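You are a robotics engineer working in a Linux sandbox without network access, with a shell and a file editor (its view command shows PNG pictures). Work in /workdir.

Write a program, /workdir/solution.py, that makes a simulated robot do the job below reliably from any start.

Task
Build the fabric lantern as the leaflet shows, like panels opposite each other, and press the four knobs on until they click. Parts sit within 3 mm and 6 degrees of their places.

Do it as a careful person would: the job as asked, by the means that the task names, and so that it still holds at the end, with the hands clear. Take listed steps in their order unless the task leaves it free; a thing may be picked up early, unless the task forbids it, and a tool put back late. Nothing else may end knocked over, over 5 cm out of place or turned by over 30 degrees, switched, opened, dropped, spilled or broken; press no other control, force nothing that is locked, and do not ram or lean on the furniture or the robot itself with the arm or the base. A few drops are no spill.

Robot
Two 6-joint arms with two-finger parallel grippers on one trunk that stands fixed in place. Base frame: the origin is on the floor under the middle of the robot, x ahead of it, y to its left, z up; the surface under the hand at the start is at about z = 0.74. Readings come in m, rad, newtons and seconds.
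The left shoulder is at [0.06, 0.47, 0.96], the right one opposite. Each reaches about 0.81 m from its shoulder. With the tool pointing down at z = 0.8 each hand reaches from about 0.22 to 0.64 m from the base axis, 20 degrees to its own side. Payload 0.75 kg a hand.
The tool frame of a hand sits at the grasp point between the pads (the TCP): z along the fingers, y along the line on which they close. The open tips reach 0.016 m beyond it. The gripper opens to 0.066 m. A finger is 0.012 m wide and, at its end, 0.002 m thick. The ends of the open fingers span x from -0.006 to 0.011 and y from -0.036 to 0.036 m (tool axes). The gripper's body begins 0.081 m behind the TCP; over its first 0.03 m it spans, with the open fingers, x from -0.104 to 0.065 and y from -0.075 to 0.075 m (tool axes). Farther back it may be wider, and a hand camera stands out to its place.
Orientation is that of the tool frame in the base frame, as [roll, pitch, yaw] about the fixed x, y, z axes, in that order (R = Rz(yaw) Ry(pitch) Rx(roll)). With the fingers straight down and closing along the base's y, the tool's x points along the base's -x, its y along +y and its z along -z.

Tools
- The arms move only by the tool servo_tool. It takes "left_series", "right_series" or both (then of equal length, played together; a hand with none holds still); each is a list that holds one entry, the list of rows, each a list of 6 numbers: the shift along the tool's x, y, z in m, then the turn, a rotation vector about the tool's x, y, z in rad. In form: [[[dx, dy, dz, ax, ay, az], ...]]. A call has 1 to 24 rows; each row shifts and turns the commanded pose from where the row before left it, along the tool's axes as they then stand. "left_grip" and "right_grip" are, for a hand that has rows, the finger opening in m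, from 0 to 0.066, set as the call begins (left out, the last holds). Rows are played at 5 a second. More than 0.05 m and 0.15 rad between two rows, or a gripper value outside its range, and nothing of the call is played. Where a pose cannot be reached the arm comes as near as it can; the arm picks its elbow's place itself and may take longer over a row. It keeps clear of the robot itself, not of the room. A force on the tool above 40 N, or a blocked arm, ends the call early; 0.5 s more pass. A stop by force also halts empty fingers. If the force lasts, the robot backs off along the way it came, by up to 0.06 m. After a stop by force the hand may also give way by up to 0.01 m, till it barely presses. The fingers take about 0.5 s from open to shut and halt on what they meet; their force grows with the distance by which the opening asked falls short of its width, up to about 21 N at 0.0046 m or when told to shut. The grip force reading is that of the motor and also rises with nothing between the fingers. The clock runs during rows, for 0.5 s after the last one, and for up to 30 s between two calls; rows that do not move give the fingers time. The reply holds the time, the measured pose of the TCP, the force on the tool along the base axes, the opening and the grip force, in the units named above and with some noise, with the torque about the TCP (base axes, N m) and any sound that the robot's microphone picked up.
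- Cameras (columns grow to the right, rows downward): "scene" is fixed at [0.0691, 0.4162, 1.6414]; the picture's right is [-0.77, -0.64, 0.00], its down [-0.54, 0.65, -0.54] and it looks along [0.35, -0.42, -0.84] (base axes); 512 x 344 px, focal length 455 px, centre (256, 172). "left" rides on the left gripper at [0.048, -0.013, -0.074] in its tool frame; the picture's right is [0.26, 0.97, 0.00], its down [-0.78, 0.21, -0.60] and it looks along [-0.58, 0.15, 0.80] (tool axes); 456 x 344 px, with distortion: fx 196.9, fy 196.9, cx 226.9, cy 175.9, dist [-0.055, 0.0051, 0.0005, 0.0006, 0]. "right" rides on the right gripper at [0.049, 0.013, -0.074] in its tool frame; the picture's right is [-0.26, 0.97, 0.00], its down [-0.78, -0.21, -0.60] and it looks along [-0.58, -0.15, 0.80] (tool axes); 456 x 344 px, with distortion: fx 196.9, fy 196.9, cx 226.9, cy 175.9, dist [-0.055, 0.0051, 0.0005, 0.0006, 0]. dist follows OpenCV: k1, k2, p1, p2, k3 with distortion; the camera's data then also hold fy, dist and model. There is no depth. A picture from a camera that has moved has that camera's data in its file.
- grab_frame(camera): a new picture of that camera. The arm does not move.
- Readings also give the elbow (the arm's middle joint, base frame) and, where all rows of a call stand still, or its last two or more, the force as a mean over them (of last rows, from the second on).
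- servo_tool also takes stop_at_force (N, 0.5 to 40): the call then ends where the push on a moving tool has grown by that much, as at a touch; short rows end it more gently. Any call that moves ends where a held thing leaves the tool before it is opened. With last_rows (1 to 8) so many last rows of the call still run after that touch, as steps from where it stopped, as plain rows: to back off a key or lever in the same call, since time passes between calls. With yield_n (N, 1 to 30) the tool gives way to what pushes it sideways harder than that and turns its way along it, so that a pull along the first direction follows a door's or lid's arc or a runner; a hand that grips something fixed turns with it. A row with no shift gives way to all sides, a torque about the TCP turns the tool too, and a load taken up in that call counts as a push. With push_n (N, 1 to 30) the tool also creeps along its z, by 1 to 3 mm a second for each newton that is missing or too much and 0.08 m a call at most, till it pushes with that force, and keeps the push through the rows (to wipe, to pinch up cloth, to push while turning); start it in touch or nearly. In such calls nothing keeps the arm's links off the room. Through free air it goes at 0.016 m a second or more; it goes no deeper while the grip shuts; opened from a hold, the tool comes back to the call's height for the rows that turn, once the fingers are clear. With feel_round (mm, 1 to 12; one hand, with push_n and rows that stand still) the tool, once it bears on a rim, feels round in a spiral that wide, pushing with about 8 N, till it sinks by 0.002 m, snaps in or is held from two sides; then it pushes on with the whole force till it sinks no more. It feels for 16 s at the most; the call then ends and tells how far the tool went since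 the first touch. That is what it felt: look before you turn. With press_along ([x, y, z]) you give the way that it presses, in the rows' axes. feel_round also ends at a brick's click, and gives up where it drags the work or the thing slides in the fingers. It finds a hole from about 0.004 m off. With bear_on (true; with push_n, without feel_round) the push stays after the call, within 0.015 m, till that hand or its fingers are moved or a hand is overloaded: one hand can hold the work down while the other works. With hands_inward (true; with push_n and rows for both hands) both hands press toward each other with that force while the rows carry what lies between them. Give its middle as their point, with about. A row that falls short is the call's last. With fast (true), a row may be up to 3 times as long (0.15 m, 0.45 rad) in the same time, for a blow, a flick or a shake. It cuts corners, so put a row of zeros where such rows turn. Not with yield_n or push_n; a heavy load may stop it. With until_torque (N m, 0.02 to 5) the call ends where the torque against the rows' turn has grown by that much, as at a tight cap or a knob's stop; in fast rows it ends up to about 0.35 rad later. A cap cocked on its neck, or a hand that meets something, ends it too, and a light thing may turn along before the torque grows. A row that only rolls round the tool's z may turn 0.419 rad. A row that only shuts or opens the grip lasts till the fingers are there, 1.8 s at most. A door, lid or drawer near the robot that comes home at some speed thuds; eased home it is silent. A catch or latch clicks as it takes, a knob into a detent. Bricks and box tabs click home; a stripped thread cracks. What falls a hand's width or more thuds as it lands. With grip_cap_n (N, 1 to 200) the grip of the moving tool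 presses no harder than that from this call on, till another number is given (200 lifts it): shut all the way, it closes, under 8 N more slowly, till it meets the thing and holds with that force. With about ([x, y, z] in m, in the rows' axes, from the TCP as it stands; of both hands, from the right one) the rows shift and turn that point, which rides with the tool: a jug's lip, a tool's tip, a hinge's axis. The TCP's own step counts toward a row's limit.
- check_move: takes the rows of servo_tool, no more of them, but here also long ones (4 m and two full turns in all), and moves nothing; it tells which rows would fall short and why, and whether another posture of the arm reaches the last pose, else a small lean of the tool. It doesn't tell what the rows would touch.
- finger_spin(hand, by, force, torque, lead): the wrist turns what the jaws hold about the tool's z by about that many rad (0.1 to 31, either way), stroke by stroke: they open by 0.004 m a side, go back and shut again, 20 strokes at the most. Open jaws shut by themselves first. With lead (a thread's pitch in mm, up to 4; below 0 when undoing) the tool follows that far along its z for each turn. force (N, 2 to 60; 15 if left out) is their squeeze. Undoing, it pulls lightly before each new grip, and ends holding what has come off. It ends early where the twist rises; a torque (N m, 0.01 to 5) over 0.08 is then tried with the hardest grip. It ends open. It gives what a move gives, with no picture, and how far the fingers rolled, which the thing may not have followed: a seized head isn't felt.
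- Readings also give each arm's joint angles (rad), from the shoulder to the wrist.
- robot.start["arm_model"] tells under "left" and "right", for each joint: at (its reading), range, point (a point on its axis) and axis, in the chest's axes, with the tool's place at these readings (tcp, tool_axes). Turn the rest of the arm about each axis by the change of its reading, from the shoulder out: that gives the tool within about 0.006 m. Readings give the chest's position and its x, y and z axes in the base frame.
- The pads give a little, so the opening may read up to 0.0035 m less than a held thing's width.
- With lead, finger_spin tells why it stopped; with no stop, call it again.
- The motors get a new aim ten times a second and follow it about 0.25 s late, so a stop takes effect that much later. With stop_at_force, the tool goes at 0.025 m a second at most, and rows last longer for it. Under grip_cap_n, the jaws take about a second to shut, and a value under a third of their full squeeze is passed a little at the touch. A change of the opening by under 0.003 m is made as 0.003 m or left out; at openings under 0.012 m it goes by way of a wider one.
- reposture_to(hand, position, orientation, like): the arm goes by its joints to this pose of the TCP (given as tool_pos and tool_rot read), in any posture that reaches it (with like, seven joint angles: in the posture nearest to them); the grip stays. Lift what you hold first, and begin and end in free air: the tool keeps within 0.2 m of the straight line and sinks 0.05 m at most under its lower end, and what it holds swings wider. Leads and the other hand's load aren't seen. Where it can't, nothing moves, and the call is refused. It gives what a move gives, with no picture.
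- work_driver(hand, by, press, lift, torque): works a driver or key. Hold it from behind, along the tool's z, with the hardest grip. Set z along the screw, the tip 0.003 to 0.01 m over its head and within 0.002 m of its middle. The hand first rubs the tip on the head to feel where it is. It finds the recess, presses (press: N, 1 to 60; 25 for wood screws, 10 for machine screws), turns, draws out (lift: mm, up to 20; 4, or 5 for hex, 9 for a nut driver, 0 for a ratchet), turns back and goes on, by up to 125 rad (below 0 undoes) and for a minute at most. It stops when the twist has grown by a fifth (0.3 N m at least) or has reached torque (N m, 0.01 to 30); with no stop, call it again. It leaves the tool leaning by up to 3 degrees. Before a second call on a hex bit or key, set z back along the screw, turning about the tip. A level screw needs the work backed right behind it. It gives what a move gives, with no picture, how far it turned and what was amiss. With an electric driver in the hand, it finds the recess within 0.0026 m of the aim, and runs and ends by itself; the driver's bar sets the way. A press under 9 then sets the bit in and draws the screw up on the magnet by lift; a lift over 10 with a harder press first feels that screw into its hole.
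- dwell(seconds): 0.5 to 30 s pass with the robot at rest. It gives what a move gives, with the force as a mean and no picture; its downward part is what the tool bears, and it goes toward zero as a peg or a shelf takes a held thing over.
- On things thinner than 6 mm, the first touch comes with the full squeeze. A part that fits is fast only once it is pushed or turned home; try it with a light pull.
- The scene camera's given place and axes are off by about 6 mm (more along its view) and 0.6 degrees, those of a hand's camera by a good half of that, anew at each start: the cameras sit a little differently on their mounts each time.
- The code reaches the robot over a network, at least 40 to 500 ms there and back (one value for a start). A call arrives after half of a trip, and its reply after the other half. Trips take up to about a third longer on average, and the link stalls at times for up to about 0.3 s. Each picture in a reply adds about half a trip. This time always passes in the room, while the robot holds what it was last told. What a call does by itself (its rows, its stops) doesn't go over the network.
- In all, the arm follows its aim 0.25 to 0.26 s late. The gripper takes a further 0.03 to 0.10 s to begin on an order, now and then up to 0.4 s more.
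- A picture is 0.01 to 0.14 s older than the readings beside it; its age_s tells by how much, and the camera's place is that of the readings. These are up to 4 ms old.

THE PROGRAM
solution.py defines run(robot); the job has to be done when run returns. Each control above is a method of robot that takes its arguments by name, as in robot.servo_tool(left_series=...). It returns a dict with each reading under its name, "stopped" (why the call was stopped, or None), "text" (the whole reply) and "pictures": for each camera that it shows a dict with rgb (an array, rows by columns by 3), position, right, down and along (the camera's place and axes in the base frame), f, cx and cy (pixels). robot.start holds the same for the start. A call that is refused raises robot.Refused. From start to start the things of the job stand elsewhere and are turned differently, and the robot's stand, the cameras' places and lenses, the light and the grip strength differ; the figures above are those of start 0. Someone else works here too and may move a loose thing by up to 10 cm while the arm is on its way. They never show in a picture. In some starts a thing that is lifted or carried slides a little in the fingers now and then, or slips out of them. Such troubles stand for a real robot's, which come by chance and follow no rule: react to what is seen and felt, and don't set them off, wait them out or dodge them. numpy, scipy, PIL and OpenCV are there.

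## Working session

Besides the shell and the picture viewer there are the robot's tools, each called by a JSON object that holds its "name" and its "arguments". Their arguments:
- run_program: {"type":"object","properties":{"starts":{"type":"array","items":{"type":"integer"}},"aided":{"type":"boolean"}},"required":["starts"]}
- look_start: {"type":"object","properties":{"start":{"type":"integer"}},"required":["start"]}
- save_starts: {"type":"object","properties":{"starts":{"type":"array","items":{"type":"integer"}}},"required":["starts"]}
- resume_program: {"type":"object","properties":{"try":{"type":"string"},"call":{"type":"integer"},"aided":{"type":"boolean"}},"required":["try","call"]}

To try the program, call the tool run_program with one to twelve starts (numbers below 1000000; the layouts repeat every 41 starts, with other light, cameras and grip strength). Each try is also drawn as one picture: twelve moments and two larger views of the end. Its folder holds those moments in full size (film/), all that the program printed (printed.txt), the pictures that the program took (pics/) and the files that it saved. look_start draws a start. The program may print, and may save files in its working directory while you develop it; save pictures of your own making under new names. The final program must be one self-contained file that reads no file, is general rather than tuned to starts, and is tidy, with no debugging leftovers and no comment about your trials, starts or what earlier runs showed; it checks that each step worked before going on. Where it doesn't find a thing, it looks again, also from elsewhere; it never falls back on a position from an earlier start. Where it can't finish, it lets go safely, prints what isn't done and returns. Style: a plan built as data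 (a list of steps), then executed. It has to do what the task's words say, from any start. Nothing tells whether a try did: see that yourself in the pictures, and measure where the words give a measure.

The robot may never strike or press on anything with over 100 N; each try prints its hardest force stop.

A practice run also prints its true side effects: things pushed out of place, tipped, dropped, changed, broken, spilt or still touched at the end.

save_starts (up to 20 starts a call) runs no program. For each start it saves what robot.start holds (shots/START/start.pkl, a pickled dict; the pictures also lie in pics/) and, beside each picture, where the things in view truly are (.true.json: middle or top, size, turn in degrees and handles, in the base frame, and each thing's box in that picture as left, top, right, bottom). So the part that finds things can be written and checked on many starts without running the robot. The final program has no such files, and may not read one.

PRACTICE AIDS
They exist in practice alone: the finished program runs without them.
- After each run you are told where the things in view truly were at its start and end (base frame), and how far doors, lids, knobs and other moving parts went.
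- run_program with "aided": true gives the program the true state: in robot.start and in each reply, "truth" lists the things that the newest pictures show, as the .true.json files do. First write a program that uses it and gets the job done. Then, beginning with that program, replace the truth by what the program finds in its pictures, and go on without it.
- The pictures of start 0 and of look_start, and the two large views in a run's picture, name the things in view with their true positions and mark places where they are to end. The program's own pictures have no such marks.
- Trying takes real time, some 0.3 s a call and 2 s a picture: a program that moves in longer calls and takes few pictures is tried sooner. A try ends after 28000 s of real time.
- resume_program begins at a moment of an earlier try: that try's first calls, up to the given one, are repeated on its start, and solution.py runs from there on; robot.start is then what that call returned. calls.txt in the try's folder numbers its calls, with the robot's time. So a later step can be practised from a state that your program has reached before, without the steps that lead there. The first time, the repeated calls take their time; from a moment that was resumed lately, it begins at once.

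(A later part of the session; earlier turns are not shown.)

View /tmp/ends_1.png

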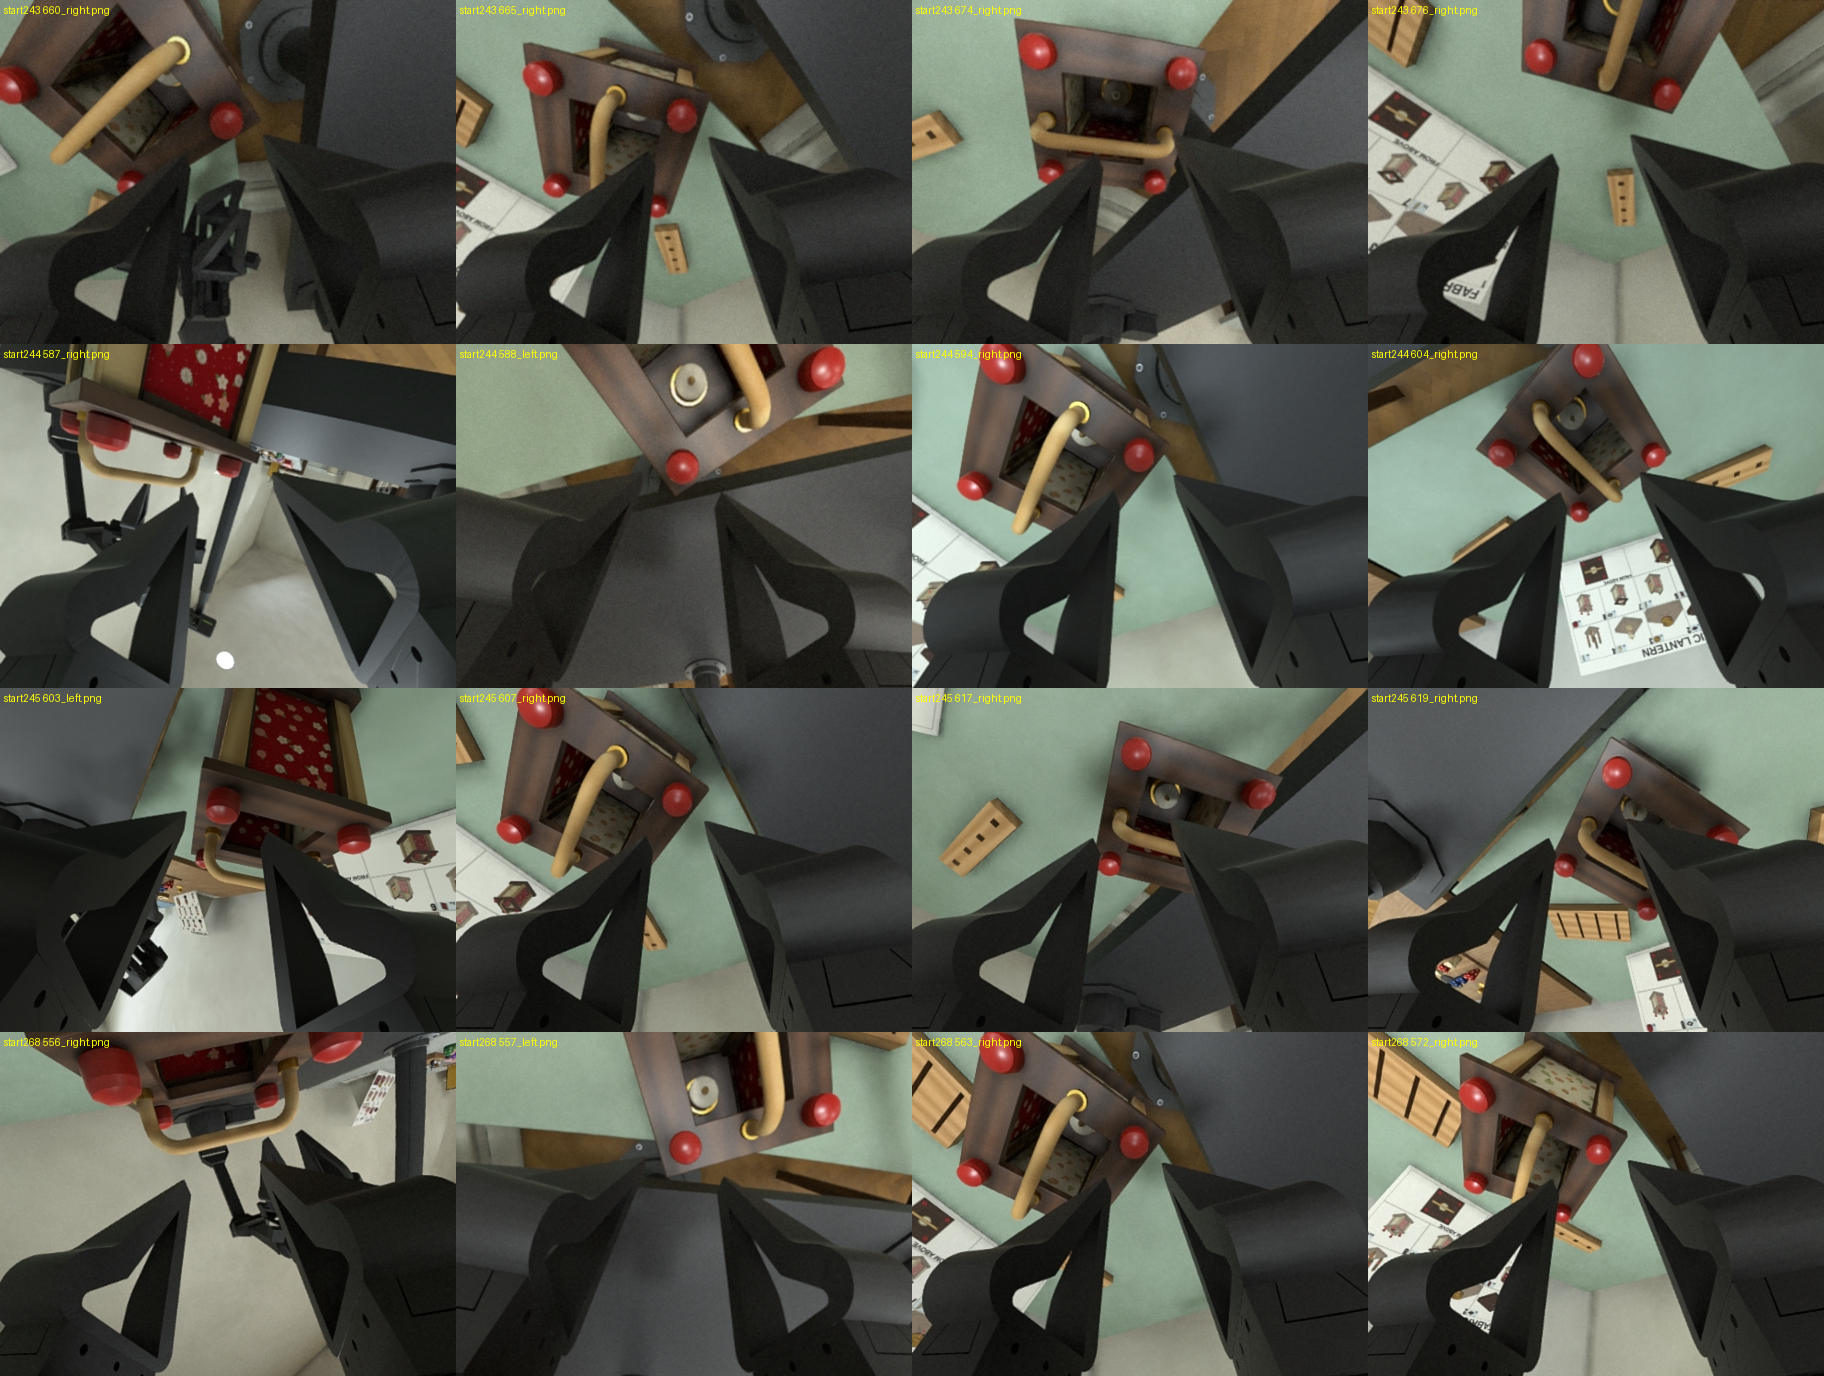

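View /workdir/runs/046_start269/film.png

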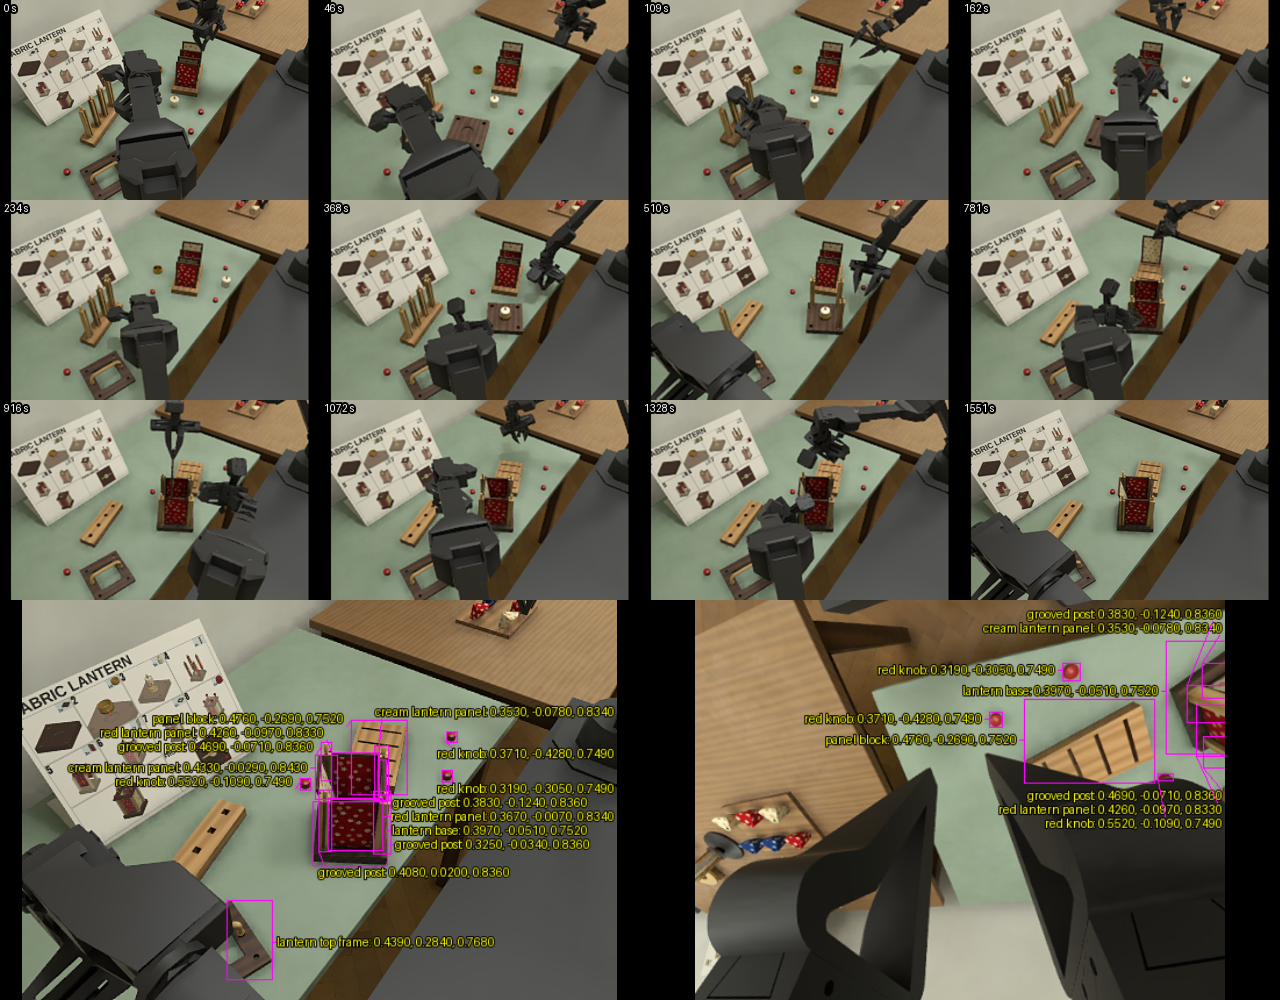

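```bash
cd /workdir; wc -l runs/046_start269/calls.txt; ls runs/046_start269/pics | grep png | tail -120 | tr '\n' ' '; echo; cat src/i_builder.py
```

```text
858 runs/046_start269/calls.txt
655_right.png 657_left.png 659_right.png 661_right.png 663_left.png 666_right.png 668_left.png 670_right.png 672_left.png 674_left.png 676_left.png 680_right.png 682_left.png 684_right.png 686_left.png 688_left.png 690_left.png 692_left.png 694_left.png 696_right.png 698_left.png 700_left.png 702_left.png 704_left.png 706_right.png 710_left.png 713_right.png 716_left.png 719_left.png 722_left.png 726_left.png 728_left.png 730_left.png 734_right.png 736_left.png 738_left.png 740_left.png 742_left.png 744_right.png 746_right.png 748_right.png 750_left.png 752_right.png 754_left.png 756_left.png 758_left.png 760_left.png 762_right.png 764_left.png 766_left.png 769_left.png 772_left.png 775_left.png 777_right.png 779_left.png 781_left.png 783_left.png 785_left.png 787_right.png 789_left.png 791_left.png 793_left.png 795_left.png 797_left.png 799_right.png 801_left.png 804_left.png 806_right.png 808_left.png 810_left.png 813_left.png 815_left.png 817_right.png 819_left.png 821_left.png 823_left.png 825_right.png 827_left.png 829_left.png 831_left.png 833_left.png 835_left.png 838_right.png 840_left.png 842_left.png 844_left.png 846_left.png 848_left.png 850_left.png 852_left.png 854_left.png 856_right.png 858_left.png 861_right.png 863_left.png 865_left.png 867_left.png 869_left.png 871_left.png 873_left.png 875_left.png 878_right.png 880_left.png 882_left.png 884_left.png 886_right.png 888_left.png 890_left.png 892_left.png 894_left.png 896_right.png 898_left.png 901_left.png 903_right.png 906_left.png 908_left.png 910_left.png 912_left.png 914_left.png 916_right.png 


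# ------------------------------------------------------------------------------------------------ skills

KNOB_TRAVEL = 4.5
LOOSE_KINDS = (CUP, CANDLE, KNOB, TOP)


class Seat:
    """The place of a part on the base: in mm from the base's middle, after so many quarter turns."""

    def __init__(self, kind, place, turns=0):
        self.kind, self.local = kind, turn_z(turns * QUARTER) @ pose(np.array(place) * MM)

    def nearest(self, thing):
        """Of the ways in which a thing may sit here, the nearest to how it is turned."""
        return min(turnings(self.kind, self.local), key=lambda T: norm(T - thing.local))


class Builder:
    def __init__(self, robot):
        self.world = World()
        self.arms = [Arm(robot, self.world, name) for name in ("left", "right")]
        self.keep_clear, self.whim = [], 0.0
        for arm in self.arms:
            arm.see(robot.start["pictures"][arm.name])
        for arm in self.arms:
            arm.take_command()

    @property
    def base(self):
        return self.find(BASE)[0]

    # Looking

    def view(self, points, worth, distances):
        free = [arm for arm in self.arms if not arm.held]
        arm, q = plan_view(self.world, free, points, worth, distances)
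        if arm:
            arm.travel(q)
            arm.look()

    def scan(self):
        """Takes the picture that shows most of the table that is not seen lately or covered by something unknown."""
        if self.world.unseen.mean() < 0.04:
            self.world.unseen += 0.3
        unseen = self.world.unseen + 0.5 * RANDOM.random() * self.world.covered
        self.view(CELLS, lambda eye: unseen if eye is None else unseen * sharpness(eye, CELLS), (0.25, 0.42))

    def examine(self, *things):
        """Takes a close picture of the things; of posts and panels, of the sides that are still in doubt."""
        faces = []
        for thing in things:
            thing.close_looks += 1
            if thing.kind in (POST, *PANELS):
                sides = [k for k in range(4) if thing.identified or thing.clues[k % 2] <= thing.clues[k % 2 + 2]]
                faces += [thing.pose @ turn_z(side * QUARTER) @ pose((0.01, 0, height))
                          for side in (sides if thing.kind is POST else (1, 3)) for height in (0.04, 0.08, 0.12)]
            else:
                faces += [pose(point + [0, 0, MM]) @ turn_y(-QUARTER)
                          for point in apply(thing.pose, RANDOM.choice(thing.kind.points, 8))]
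        points, normals = np.array(faces)[:, :3, 3], np.array(faces)[:, :3, 0]
        nearest = 0.13 if any(thing.posture_unknown and thing.kind is not POST for thing in things) else 0.2

        def worth(eye):
            if eye is None:
                return np.ones(len(points))
            return np.clip(nearest * ((eye - points) * normals).sum(1) / norm(eye - points, axis=1) ** 2, 0, 1) ** 2
        self.view(points, worth, (0.12, 0.3))

    def find(self, kind, count=1):
        """The things of a kind that are not built in, looked for until there are so many."""
        for attempt in range(18):
            things = [thing for thing in self.world.all(kind) if not thing.seat]
            doubtful = [thing for thing in things if thing.doubtful]
            if len(things) - len(doubtful) >= count and (not doubtful or attempt > 8):
                return [thing for thing in things if thing not in doubtful]
            if doubtful and len(things) >= count:
                self.examine(*doubtful)
            else:
                self.scan()
        raise Trouble(f"no {kind.name} was found")

    def survey(self):
        for _ in range(12):
            if self.world.unseen.mean() > 0.14:
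                self.scan()
        for kind, count in {**KIT, POST: 4, RED_PANEL: 2, CREAM_PANEL: 2}.items():
            self.find(kind, count)

    # Handling

    def approach(self, carry):
        """Brings the open fingers around the thing, looking at it on the way."""
        thing, arm, grasp, planned = carry.thing, carry.arm, carry.grasp, carry.thing.pose
        arm.claim(stations(planned @ grasp, LIFT))
        arm.grip((carry.handling.opening or 30) * MM)
        arm.travel(arm.solve(planned @ grasp @ up(-STANDOFF)))
        thing.loosen(*thing.play(0.5, 0.005))
        arm.look()
        if thing not in self.world.things or thing.misses >= 1 or norm((thing.pose - planned)[:3, 3]) > 0.012:
            raise Trouble(f"the {thing.kind.name} is not where it was")
        if norm((inv(thing.pose @ grasp) @ arm.hand.pose)[:2, 3]) > 3 * MM:
            arm.aim(thing.pose @ grasp @ up(-STANDOFF))
            arm.look()
        if not carry.handling.opening:
            arm.grip(0)
        arm.settle(thing.pose @ grasp, GRIP_POINT, (thing.pose @ grasp)[:3, 2], 1.3 * MM)

    def seize(self, carry):
        thing, arm, handling = carry.thing, carry.arm, carry.handling
        self.approach(carry)
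        arm.grip(0)
        if abs(arm.opening / MM + 1 - handling.width) > 2.5:
            self.let_go(arm, handling)
            thing.loosen(*thing.play(5, 0.05))
            thing.misses = 1
            raise Trouble(f"the fingers missed the {thing.kind.name}")
        self.take_hold(carry)

    @staticmethod
    def take_hold(carry):
        """From now on the thing rides on the hand, centred between the fingers and flat against them."""
        thing, arm, grasp, hold = carry.thing, carry.arm, carry.grasp, carry.hold
        arm.holes = [Goal(0, thing.local, thing.parent)]
        off = twist_of(inv(grasp @ GRIP_POINT) @ inv(thing.pose) @ arm.hand.pose @ GRIP_POINT) * [1, 0, 1, 0.5, 1, 0.5]
        thing.attach(arm.hand, [0.8 * MM, 0.4 * MM, 0.8 * MM, 0.015, 0.02, 0.02],
                     GRIP_POINT @ inv(hold @ GRIP_POINT @ nudge(off)), arm.hand.pose @ GRIP_POINT)
        arm.held, arm.held_opening, thing.seat = thing, arm.opening, None

    def pick(self, carry):
        """Takes a thing up: straight out of a hole, from under the robot's stand, or else along the fingers."""
        thing, lift = carry.thing, lift_of(carry.thing)
        self.seize(carry)
        start, under = thing.pose, (STAND_FRONT + 12) * MM - apply(thing.pose, thing.kind.points)[:, 0].min()
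        if lift:
            shifts = [(0, 0, lift)]
        elif thing.kind is TOP and under > 0:
            shifts = [(0, 0, 0.024), (under, 0, 0.024)]
        else:
            shifts = [LIFT * -DOWN if thing.kind is TOP else -STANDOFF * carry.arm.hand.pose[:3, 2]]
        for shift in shifts:
            self.steer(thing, pose(shift) @ start, touching=True)

    @staticmethod
    def let_go(arm, handling):
        arm.held = None
        arm.grip(handling.opening * MM)
        arm.aim(arm.hand.pose @ up(-STANDOFF))

    @staticmethod
    def steer(thing, T, touching=False):
        thing.holder.aim(T @ inv(thing.local), thing.local, touching)

    def leave_on_table(self, thing, goal):
        arm, place = thing.holder, pose((thing.pose - goal)[:3, 3] * [1, 1, 0]) @ goal
        if thing.fallen:
            thing.tumble(place)
            place = on_table(*thing.middle[:2], bearing(place)) @ POSTURES[thing.kind][0]
        thing.attach(None, spread(0.1, 0.1, 0.001, 0), place)
        thing.loosen(*thing.play(3, 0.04))
        self.let_go(arm, HANDLING[thing.kind])
        arm.look()

    def look_at_load(self, arm, slide, watcher=None):
        """Looks at a held thing, which may have slid in the fingers by about so many mm."""
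        arm.held.loosen(*arm.held.play(slide, 0.012 * slide))
        for viewer in filter(None, (watcher, arm)):
            viewer.look()
        for viewer in (watcher, arm) if watcher else ():
            self.world.track(viewer, viewer.picture, arm.held)

    def berths(self, thing):
        """The free holes or slots in which a post or a panel can stand."""
        rack = POST_RACK if thing.kind is POST else PANEL_RACK
        places = [(host, T) for host in self.world.all(rack) for _, T in RIDERS[rack]]
        places += [(self.base, seat.local) for seat in POST_SEATS if thing.kind is POST]
        taken = [other.pose for other in self.world.all(POST, *PANELS) if other is not thing]
        return [Goal(0, T @ turn_z(k * QUARTER), host) for host, T in places for k in range(0, 4, thing.kind.folds)
                if all(norm((host.pose @ T - other)[:2, 3]) > 0.02 for other in taken)]

    def free_spots(self, thing, room):
        """Spots on the bare table from which the thing is easy to take: the best few and some others."""
        tall = Room(self.world, [t.body for t in self.world.all(POST, *PANELS) if t is not thing], -np.inf)
        bare = cv2.erode(np.uint8(self.world.is_table).reshape(GRID.shape[:2]), np.ones((3, 1)), borderValue=0)
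        spots = []
        for cell in GRID[bare > 0]:
            body = Body(thing.kind, on_table(*cell[:2], heading(thing.pose)))
            spare = room.clearance(body, 0.05)
            if spare > 0.02 and reach_to(cell) < 0.58 and cell[0] > 0.24:
                crowding = 40 * (0.05 - spare) + 30 * (0.1 - tall.clearance(body, 0.1))
                stretch = 10 * max(reach_to(cell) - 0.5, 0) + 2 * (norm((cell - shoulder(-1))[:2]) > 0.58)
                spots.append(Goal(crowding + stretch + 4 * norm(cell - thing.middle), body.pose))
        spots.sort(key=lambda spot: spot.cost)
        return spots[:6] + spots[6::len(spots) // 12 + 1]

    def resting_places(self, thing):
        """Where and how a thing may be put down. One that stays fallen is to come within easy reach."""
        room = Room(self.world, self.world.bodies(thing) + self.keep_clear, -np.inf)
        spots = self.free_spots(thing, room)
        if thing.kind in LOOSE_KINDS:
            goals = [Goal(spot.cost, T) for spot in spots for T in turnings(thing.kind, spot.pose)]
        else:
            goals = self.berths(thing)
        releases = RELEASES[thing.kind] if thing.fallen else ()
        for spot, yaw, release in itertools.product(spots, np.arange(-3, 3.1, 0.5), releases):
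            T = on_table(*spot.pose[:2, 3], yaw) @ release.pose
            sameness = 5 * self.whim * (norm(spot.pose[:3, 3] - thing.middle) < 0.15)
            unhandy = (tilt(T) > 1) * (2 * abs(yaw) + 60 * abs(reach_to(spot.pose[:3, 3]) - 0.42) + sameness)
            if room.clearance(Body(thing.kind, T), 0.02) > 0.015 and T[0, 3] > self.world.table_edge:
                goals.append(Goal(spot.cost + release.cost + unhandy, T))
        return goals

    def set_aside(self, thing, seat=None):
        """Moves a thing out of the way or, given its seat, to where it can be grasped for that seat."""
        goals = self.resting_places(thing)
        while carry := plan_carry(self.world, thing, goals, LIFT, whim=self.whim):
            if seat is None or tilt(thing.pose) > 1 or self.plan_fit(thing, seat, carry.goal.pose):
                self.pick(carry)
                return self.set_down(thing, carry.goal)
            useless = turnings(thing.kind, carry.goal.pose)
            goals = [goal for goal in goals if not any(np.allclose(goal.pose, T) for T in useless)]
        raise Trouble(f"there is no way to move the {thing.kind.name}")

    def set_down(self, thing, goal):
        if goal.host:
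            return self.place(thing, goal.host, goal.local)
        self.carry_over(thing.holder, goal.pose, LIFT)
        self.look_at_load(thing.holder, 2)
        if not self.world.shows_bare(thing.holder, Body(thing.kind, goal.pose)):
            raise Trouble(f"something lies where the {thing.kind.name} was to go")
        self.steer(thing, up(5 * MM) @ goal.pose)
        self.steer(thing, up(-2 * MM) @ goal.pose, touching=True)
        self.leave_on_table(thing, goal.pose)

    def put_back(self, thing):
        """Returns a held thing to a rack or to the table."""
        if thing.kind is BASE:
            return self.leave_on_table(thing, on_table(0, 0, heading(thing.pose)))
        others = Room(self.world, self.world.bodies(thing))
        rise = next(height for height in itertools.count(0.01, 0.01)
                    if others.clearance(Body(thing.kind, up(height) @ thing.pose), 1) > 0.015)
        self.steer(thing, up(rise) @ thing.pose, touching=True)
        goals = [goal._replace(cost=goal.cost + self.hardship(thing, goal.pose)) for goal in self.resting_places(thing)]
        if not any(goal.cost < np.inf for goal in goals):
            raise Trouble(f"there is no place for the {thing.kind.name}")
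        self.set_down(thing, min(goals, key=lambda goal: goal.cost + self.whim * RANDOM.random()))

    def abandon(self, thing):
        """Lowers a held thing until it rests on something, and lets go."""
        others = Room(self.world, self.world.bodies(thing))
        fall = next(depth for depth in itertools.count(0, 2 * MM)
                    if others.clearance(Body(thing.kind, up(-depth) @ thing.pose), 1) < MM)
        self.steer(thing, up(-fall) @ thing.pose, touching=True)
        self.leave_on_table(thing, thing.pose)

    def hardship(self, thing, goal):
        """The strain of bringing a held thing to the goal as it lies in the hand."""
        q = thing.holder.solve(goal @ inv(thing.local))
        if strain(q) == np.inf:
            return np.inf
        spare = thing.holder.spare(Room(self.world, self.world.bodies(thing)), q, 0, HANDLING[thing.kind].opening * MM)
        return strain(q) if min(spare) > -(3 + 2 * self.whim) * MM else np.inf

    def carry_over(self, arm, goal, hover):
        T = goal @ inv(arm.held.local)
        arm.claim(stations(T, hover))
        arm.travel(arm.solve(up(hover) @ T))

    # The steps

    def bring_base(self):
        """Slides the base to where both arms reach all of the lantern."""
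        for _ in range(12):
            self.survey()
            base, sites = self.base, building_sites(self.world.table_edge)
            offs = [inv(site) @ base.pose for site in sites]
            reached = next((rank for rank, off in enumerate(offs) if norm(off[:2, 3]) < 0.014 + 0.004 * self.whim
                            and abs(np.sin(2 * heading(off))) < 0.24), None)
            carry = reached not in (0, 1) and plan_slide(self.world, base, sites[:reached], reached is None, self.whim)
            if carry:
                self.slide_base(carry, sites[0])
            elif reached is None:
                raise Trouble("there is no way to slide the base")
            else:
                base.rename_sides(turn_z(-QUARTER * round(heading(offs[reached]) / QUARTER)))
                self.keep_clear = [Body(WORK_SPACE, base.pose)]
                return
        raise Trouble("the base did not come to its place")

    def slide_base(self, carry, site):
        """Slides the base to the carry's goal, or first moves one thing that it would hit or hem in."""
        base, arm, goal = carry.thing, carry.arm, carry.goal.pose
        lane = [between(base.pose, goal, share) for share in np.linspace(0, 1, 6)]
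        self.keep_clear = [Body(WORK_SPACE, site), *(Body(BASE, T) for T in lane)]

        def within(margin):
            return [thing for thing in self.world.all(*LOOSE_KINDS) if blocks(thing.body, base, goal, margin)]

        if in_way := within(LANE_MARGIN) or [thing for thing in within(0.05)
                                             if self.whim < 3 and hems_in(self.world, Body(BASE, goal), thing)]:
            self.set_aside(max(in_way, key=lambda thing: thing.middle[2] + self.whim * RANDOM.random()))
            return
        if near := within(0.11):
            self.examine(*near)
        if not any(thing.misses >= 1 for thing in near):
            arm.claim([T @ carry.grasp for T in lane])
            self.seize(carry)
            if not within(5 * MM):
                self.steer(base, up(-2.5 * MM) @ goal, touching=True)
                self.steer(base, pose((*(goal - base.pose)[:2, 3].clip(-0.012, 0.012), -MM)) @ goal, touching=True)
            self.put_back(base)

    def clear_work_space(self):
        """Moves away what would be in the way, or hard to grasp once the lantern stands."""
        for thing in self.find(KNOB, 4) + self.find(TOP):
            distance = gap(thing.body, self.base.body, 0.2)
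            if (distance < (0.055 if thing.kind is KNOB else 0.015)
                    or distance < 0.15 and grasp_cost(self.world, thing) > 20
                    or hems_in(self.world, Body(LANTERN, self.base.pose), thing)):
                self.set_aside(thing)

    def part_in(self, seat):
        return next((thing for thing in self.world.things if thing.seat is seat), None)

    def plan_fit(self, thing, seat, start=None):
        goals = [Goal(0, T, self.base) for T in turnings(seat.kind, seat.local)]
        return plan_carry(self.world, thing, goals, HANDLING[seat.kind].hover * MM, whim=self.whim, start=start)

    def choose(self, seat):
        """The part for a seat and its carry. What has fallen or sits badly comes first.

        A post is chosen so that the others fit the remaining corners.
        """
        seats = [seat]
        if seat.kind is POST:
            seats += [other for other in POST_SEATS if other is not seat and not self.part_in(other)]
        things = self.find(seat.kind, len(seats))
        things = [thing for thing in things if thing.parent is self.base or (thing.fallen and self.whim < 3)] or things
        carries = [[self.plan_fit(thing, each) for thing in things] for each in seats[:len(things)]]
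        chosen = linear_sum_assignment([[carry.cost if carry else 1000 for carry in row] for row in carries])[1][0]
        return things[chosen], carries[0][chosen]

    def bring(self, seat):
        """Brings a part to its seat, by way of a second grasp if need be."""
        for _ in range(5):
            thing, carry = self.choose(seat)
            if carry:
                self.pick(carry)
                self.place(thing, self.base, carry.goal.local)
                return thing
            self.set_aside(thing, seat)
        raise Trouble(f"there is no way to bring the {seat.kind.name} to its seat")

    def fit(self, seat):
        """Fills the seat, unless an attempt that was broken off has done so."""
        there = [thing for thing in self.find(seat.kind)
                 if thing.parent is self.base and norm((thing.local - seat.local)[:3, 3]) < 0.01
                 and self.sits(thing, seat.nearest(thing), self.world.looks)]
        thing = there[0] if there else self.bring(seat)
        play = spread(0.3, 0.15 + (seat.kind is KNOB), 0.003, 0.025 * (seat.kind is POST) + 0.004)
        thing.attach(self.base, play, seat.nearest(thing))
        thing.seat = seat

    def press(self, seat):
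        """Presses a knob home with the shut fingertips, ever harder until it clicks."""
        knob, base = self.part_in(seat), self.base
        carry = plan_carry(self.world, knob, [Goal(0, knob.pose)], LIFT, whim=self.whim, handling=PRESSING)
        if carry is None:
            raise Trouble("there is no way to press the knob")
        arm, clicks = carry.arm, carry.arm.clicks
        self.approach(carry._replace(grasp=up(4 * MM) @ carry.grasp))
        on_knob = knob.pose @ carry.grasp
        arm.aim(up(-MM) @ on_knob, touching=True)
        for force in range(10, 31, 4):
            arm.push(up((arm.hand.pose - on_knob)[2, 3]) @ on_knob, force)
            if arm.clicks > clicks:
                break
        arm.aim(up(LIFT) @ on_knob, touching=True)
        arm.grip(HANDLING[KNOB].opening * MM)
        knob.attach(base, spread(0.4, 3, 0.003, 0), up(-KNOB_TRAVEL * MM) @ seat.local)
        if arm.clicks == clicks:
            self.examine(knob)
            if knob.seen < self.world.looks or (seat.local - knob.local)[2, 3] < 0.7 * KNOB_TRAVEL * MM:
                raise Trouble("the knob did not click")

    def place(self, thing, host, local):
        """Sets the held thing into the host at the pose local, lets go and checks that it stays there."""
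        arm, handling = thing.holder, HANDLING[thing.kind]
        if host.kind is PANEL_RACK:
            handling = handling._replace(entry=18, hover=32)
        arm.holes.append(Goal(0, local, host))
        self.carry_over(arm, host.pose @ local, handling.hover * MM)
        watcher = self.insert(thing, host, local, handling)
        thing.attach(host, spread(1, 1.5, 0.015, 0.02 * (thing.kind.folds > 0)), local)
        self.let_go(arm, handling)
        host.loosen(*host.play(0.5, 0.005))
        looks = self.world.looks
        for viewer in filter(None, (watcher, arm)):
            viewer.look()
        if not self.sits(thing, local, looks):
            raise Trouble(f"the {thing.kind.name} does not sit in its place")

    def sits(self, thing, local, since):
        """Whether the pictures after the given one show the thing at the pose local on its host."""
        for _ in range(3):
            off = twist_of(inv(local) @ thing.local)
            if thing.seen > since and norm(off[:3]) < 2.5 * MM and norm(off[3:5]) < 0.08 and abs(off[5]) < 0.3:
                return True
            self.examine(thing)
        return False

    def post_watcher(self, arm, goal, handling, elsewhere):
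        """Brings the other hand's camera to where it sees the held thing enter from the side."""
        thing, entry = arm.held, up((handling.entry + 3) * MM) @ goal
        foot = thing.kind.points[thing.kind.points[:, 2] < thing.kind.points[:, 2].min() + 0.012]
        points = apply(entry, RANDOM.choice(foot, 40))
        bodies = arm.bodies_at(stations(goal @ inv(thing.local), handling.hover * MM)[:3])

        def worth(eye):
            if eye is None:
                return np.ones(len(points))
            novelty = min(0.3 + 10 * norm(eye - arm.other.camera.pose[:3, 3]), 1) if elsewhere else 1
            from_side = np.minimum(norm(unit(eye - points)[:, :2], axis=1), 0.9)
            return novelty * from_side / norm(eye - points, axis=1).clip(0.14)
        watcher, q = plan_view(self.world, [arm.other], points, worth, (0.15, 0.42), [*bodies, Body(thing.kind, entry)])
        if watcher and q is not watcher.q:
            watcher.travel(q)
        return watcher

    def insert(self, thing, host, local, handling):
        """Lowers the held thing into the host, in light tries until it enters. Returns the arm that watched.

        A touch from below pushes the hand outward, so the aim is a little toward the shoulder.
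        """
        arm, misses = thing.holder, []

        def hand_at(height, spot=(0, 0)):
            return host.pose @ local @ pose(np.append(spot, height) * MM) @ inv(thing.local)

        def off():
            return (inv(host.pose @ local) @ thing.pose)[:3, 3] / MM

        def look(slide):
            host.loosen(*host.play(0.2 + 0.2 * slide, 0.002))
            self.look_at_load(arm, slide, watcher)

        def hovers(height):
            arm.settle(hand_at(height, spot), thing.local, DOWN, 0.7 * MM)
            look(0.1)
            return norm(off()[:2] - spot) < 1

        def goes_home():
            if not arm.probe((off()[2] - handling.entry) * MM) or thing.kind in PANELS and arm.load_has_turned():
                return False
            if thing.kind is not KNOB:
                arm.aim(hand_at(-1.5, spot), thing.local, touching=True)
                for force in (4, 8):
                    if off()[2] > 0.5:
                        arm.push(hand_at(off()[2], spot), force)
            return off()[2] < 5

        for attempt in range(18):
            if attempt % 6 == 0:
                watcher = self.post_watcher(arm, host.pose @ local, handling, attempt > 0)
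                look(2)
            if self.hardship(thing, host.pose @ local) == np.inf:
                raise Trouble(f"the {thing.kind.name} has slid too far in the fingers")
            inward = unit(apply(inv(host.pose @ local), shoulder(arm.side))[:2])
            spot = next_spot(0.6 * inward, misses)
            if all(map(hovers, sorted({handling.hover - 11, handling.entry + 3}, reverse=True))):
                spot = off()[:2]
                misses.append(spot)
                if goes_home():
                    return watcher
                arm.aim(hand_at(handling.hover - 4), thing.local, touching=True)
                look(1.5)
        thing.fallen = thing.kind in (KNOB, CUP)
        raise Trouble(f"the {thing.kind.name} did not enter")

    def inspect(self):
        """Makes sure that the top frame and the knobs, which rest on all the rest, still show in their seats."""
        since = self.world.looks
        for _ in range(5):
            unseen = [thing for thing in self.world.all(TOP, KNOB) if thing.seen <= since]
            if not unseen:
                return
            self.examine(*unseen)
        raise Trouble("not all parts show in their seats")

    def recover(self):
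        """Frees the hands after a step has failed."""
        for arm in self.arms:
            for remedy in (self.put_back, self.put_back, self.put_back, self.abandon):
                if arm.held:
                    with contextlib.suppress(Trouble):
                        remedy(arm.held)
            if arm.held:
                raise Trouble(f"the {arm.held.kind.name} cannot be put down")

    def withdraw(self):
        for arm in self.arms:
            arm.park()
```

```bash
cd /workdir; head -3 runs/046_start269/calls.txt | cut -c1-250; awk '{print}' runs/046_start269/calls.txt | sed -n '430,600p' | cut -c1-90 | tr '\n' '|' | cut -c1-7000
```

```text
1 2.1 s reposture_to
2 2.9 s reposture_to
3 8.7 s servo_tool
430 781.3 s servo_tool|431 786.1 s servo_tool|432 791.4 s servo_tool|433 796.2 s servo_tool|434 796.3 s grab_frame|435 796.8 s grab_frame|436 798.9 s servo_tool|437 800.9 s servo_tool|438 801.0 s grab_frame|439 801.3 s grab_frame|440 803.5 s servo_tool|441 805.5 s servo_tool|442 807.5 s servo_tool|443 807.6 s grab_frame|444 807.9 s grab_frame|445 811.0 s servo_tool|446 813.2 s servo_tool|447 815.2 s servo_tool|448 817.1 s servo_tool|449 817.2 s grab_frame|450 817.6 s grab_frame|451 819.8 s servo_tool|452 819.8 s grab_frame|453 820.1 s grab_frame|454 822.3 s servo_tool|455 822.4 s grab_frame|456 822.8 s grab_frame|457 823.9 s servo_tool|458 827.1 s servo_tool|459 828.7 s servo_tool|460 828.7 s grab_frame|461 829.1 s grab_frame|462 831.2 s servo_tool|463 833.2 s servo_tool|464 833.3 s grab_frame|465 833.6 s grab_frame|466 835.7 s servo_tool|467 835.8 s grab_frame|468 836.1 s grab_frame|469 838.3 s servo_tool|470 840.3 s servo_tool|471 840.3 s grab_frame|472 840.6 s grab_frame|473 841.8 s servo_tool|474 845.0 s servo_tool|475 846.2 s servo_tool|476 846.2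 s grab_frame|477 850.1 s servo_tool|478 851.3 s servo_tool|479 852.4 s servo_tool|480 857.0 s servo_tool|481 857.1 s grab_frame|482 857.5 s grab_frame|483 859.9 s servo_tool|484 859.9 s grab_frame|485 860.3 s grab_frame|486 864.7 s servo_tool|487 864.8 s grab_frame|488 865.1 s grab_frame|489 867.4 s servo_tool|490 867.5 s grab_frame|491 867.7 s grab_frame|492 869.9 s servo_tool|493 870.0 s grab_frame|494 870.2 s grab_frame|495 871.4 s servo_tool|496 874.6 s servo_tool|497 875.8 s servo_tool|498 875.9 s grab_frame|499 879.5 s servo_tool|500 880.9 s servo_tool|501 882.1 s servo_tool|502 886.1 s servo_tool|503 886.1 s grab_frame|504 886.5 s grab_frame|505 888.9 s servo_tool|506 888.9 s grab_frame|507 889.2 s grab_frame|508 891.4 s servo_tool|509 893.4 s servo_tool|510 893.4 s grab_frame|511 893.7 s grab_frame|512 894.9 s servo_tool|513 898.1 s servo_tool|514 899.9 s servo_tool|515 900.0 s grab_frame|516 900.4 s grab_frame|517 902.5 s servo_tool|518 904.5 s servo_tool|519 906.5 s servo_tool|520 908.4 s servo_tool|521 908.5 s grab_frame|522 908.8 s grab_frame|523 910.9 s servo_tool|524 911.0 s grab_frame|525 911.3 s grab_frame|526 912.6 s servo_tool|527 915.7 s servo_tool|528 917.8 s servo_tool|529 917.8 s grab_frame|530 918.2 s grab_frame|531 920.3 s servo_tool|532 920.4 s grab_frame|533 920.8 s grab_frame|534 923.1 s servo_tool|535 923.2 s grab_frame|536 923.5 s grab_frame|537 924.9 s servo_tool|538 926.0 s servo_tool|539 926.1 s grab_frame|540 930.2 s servo_tool|541 931.4 s servo_tool|542 932.6 s servo_tool|543 937.0 s servo_tool|544 937.0 s grab_frame|545 937.4 s grab_frame|546 939.7 s servo_tool|547 939.7 s grab_frame|548 940.0 s grab_frame|549 942.1 s servo_tool|550 942.2 s grab_frame|551 942.5 s grab_frame|552 943.7 s servo_tool|553 945.1 s servo_tool|554 945.1 s grab_frame|555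 948.8 s servo_tool|556 949.9 s servo_tool|557 951.1 s servo_tool|558 955.5 s servo_tool|559 955.5 s grab_frame|560 956.0 s grab_frame|561 958.3 s servo_tool|562 958.4 s grab_frame|563 958.7 s grab_frame|564 961.0 s servo_tool|565 963.0 s servo_tool|566 964.9 s servo_tool|567 965.0 s grab_frame|568 965.4 s grab_frame|569 966.5 s servo_tool|570 967.9 s servo_tool|571 967.9 s grab_frame|572 971.4 s servo_tool|573 972.6 s servo_tool|574 973.9 s servo_tool|575 978.3 s servo_tool|576 978.4 s grab_frame|577 978.8 s grab_frame|578 983.4 s servo_tool|579 983.5 s grab_frame|580 984.1 s grab_frame|581 985.7 s servo_tool|582 987.4 s servo_tool|583 989.1 s servo_tool|584 991.2 s servo_tool|585 992.2 s servo_tool|586 994.3 s servo_tool|587 994.4 s grab_frame|588 1000.5 s servo_tool|589 1001.2 s servo_tool|590 1001.3 s grab_frame|591 1003.7 s servo_tool|592 1003.8 s grab_frame|593 1008.4 s servo_tool|594 1008.5 s grab_frame|595 1012.9 s servo_tool|596 1012.9 s grab_frame|597 1016.7 s servo_tool|598 1016.8 s grab_frame|599 1020.3 s servo_tool|600 1020.3 s grab_frame|
```

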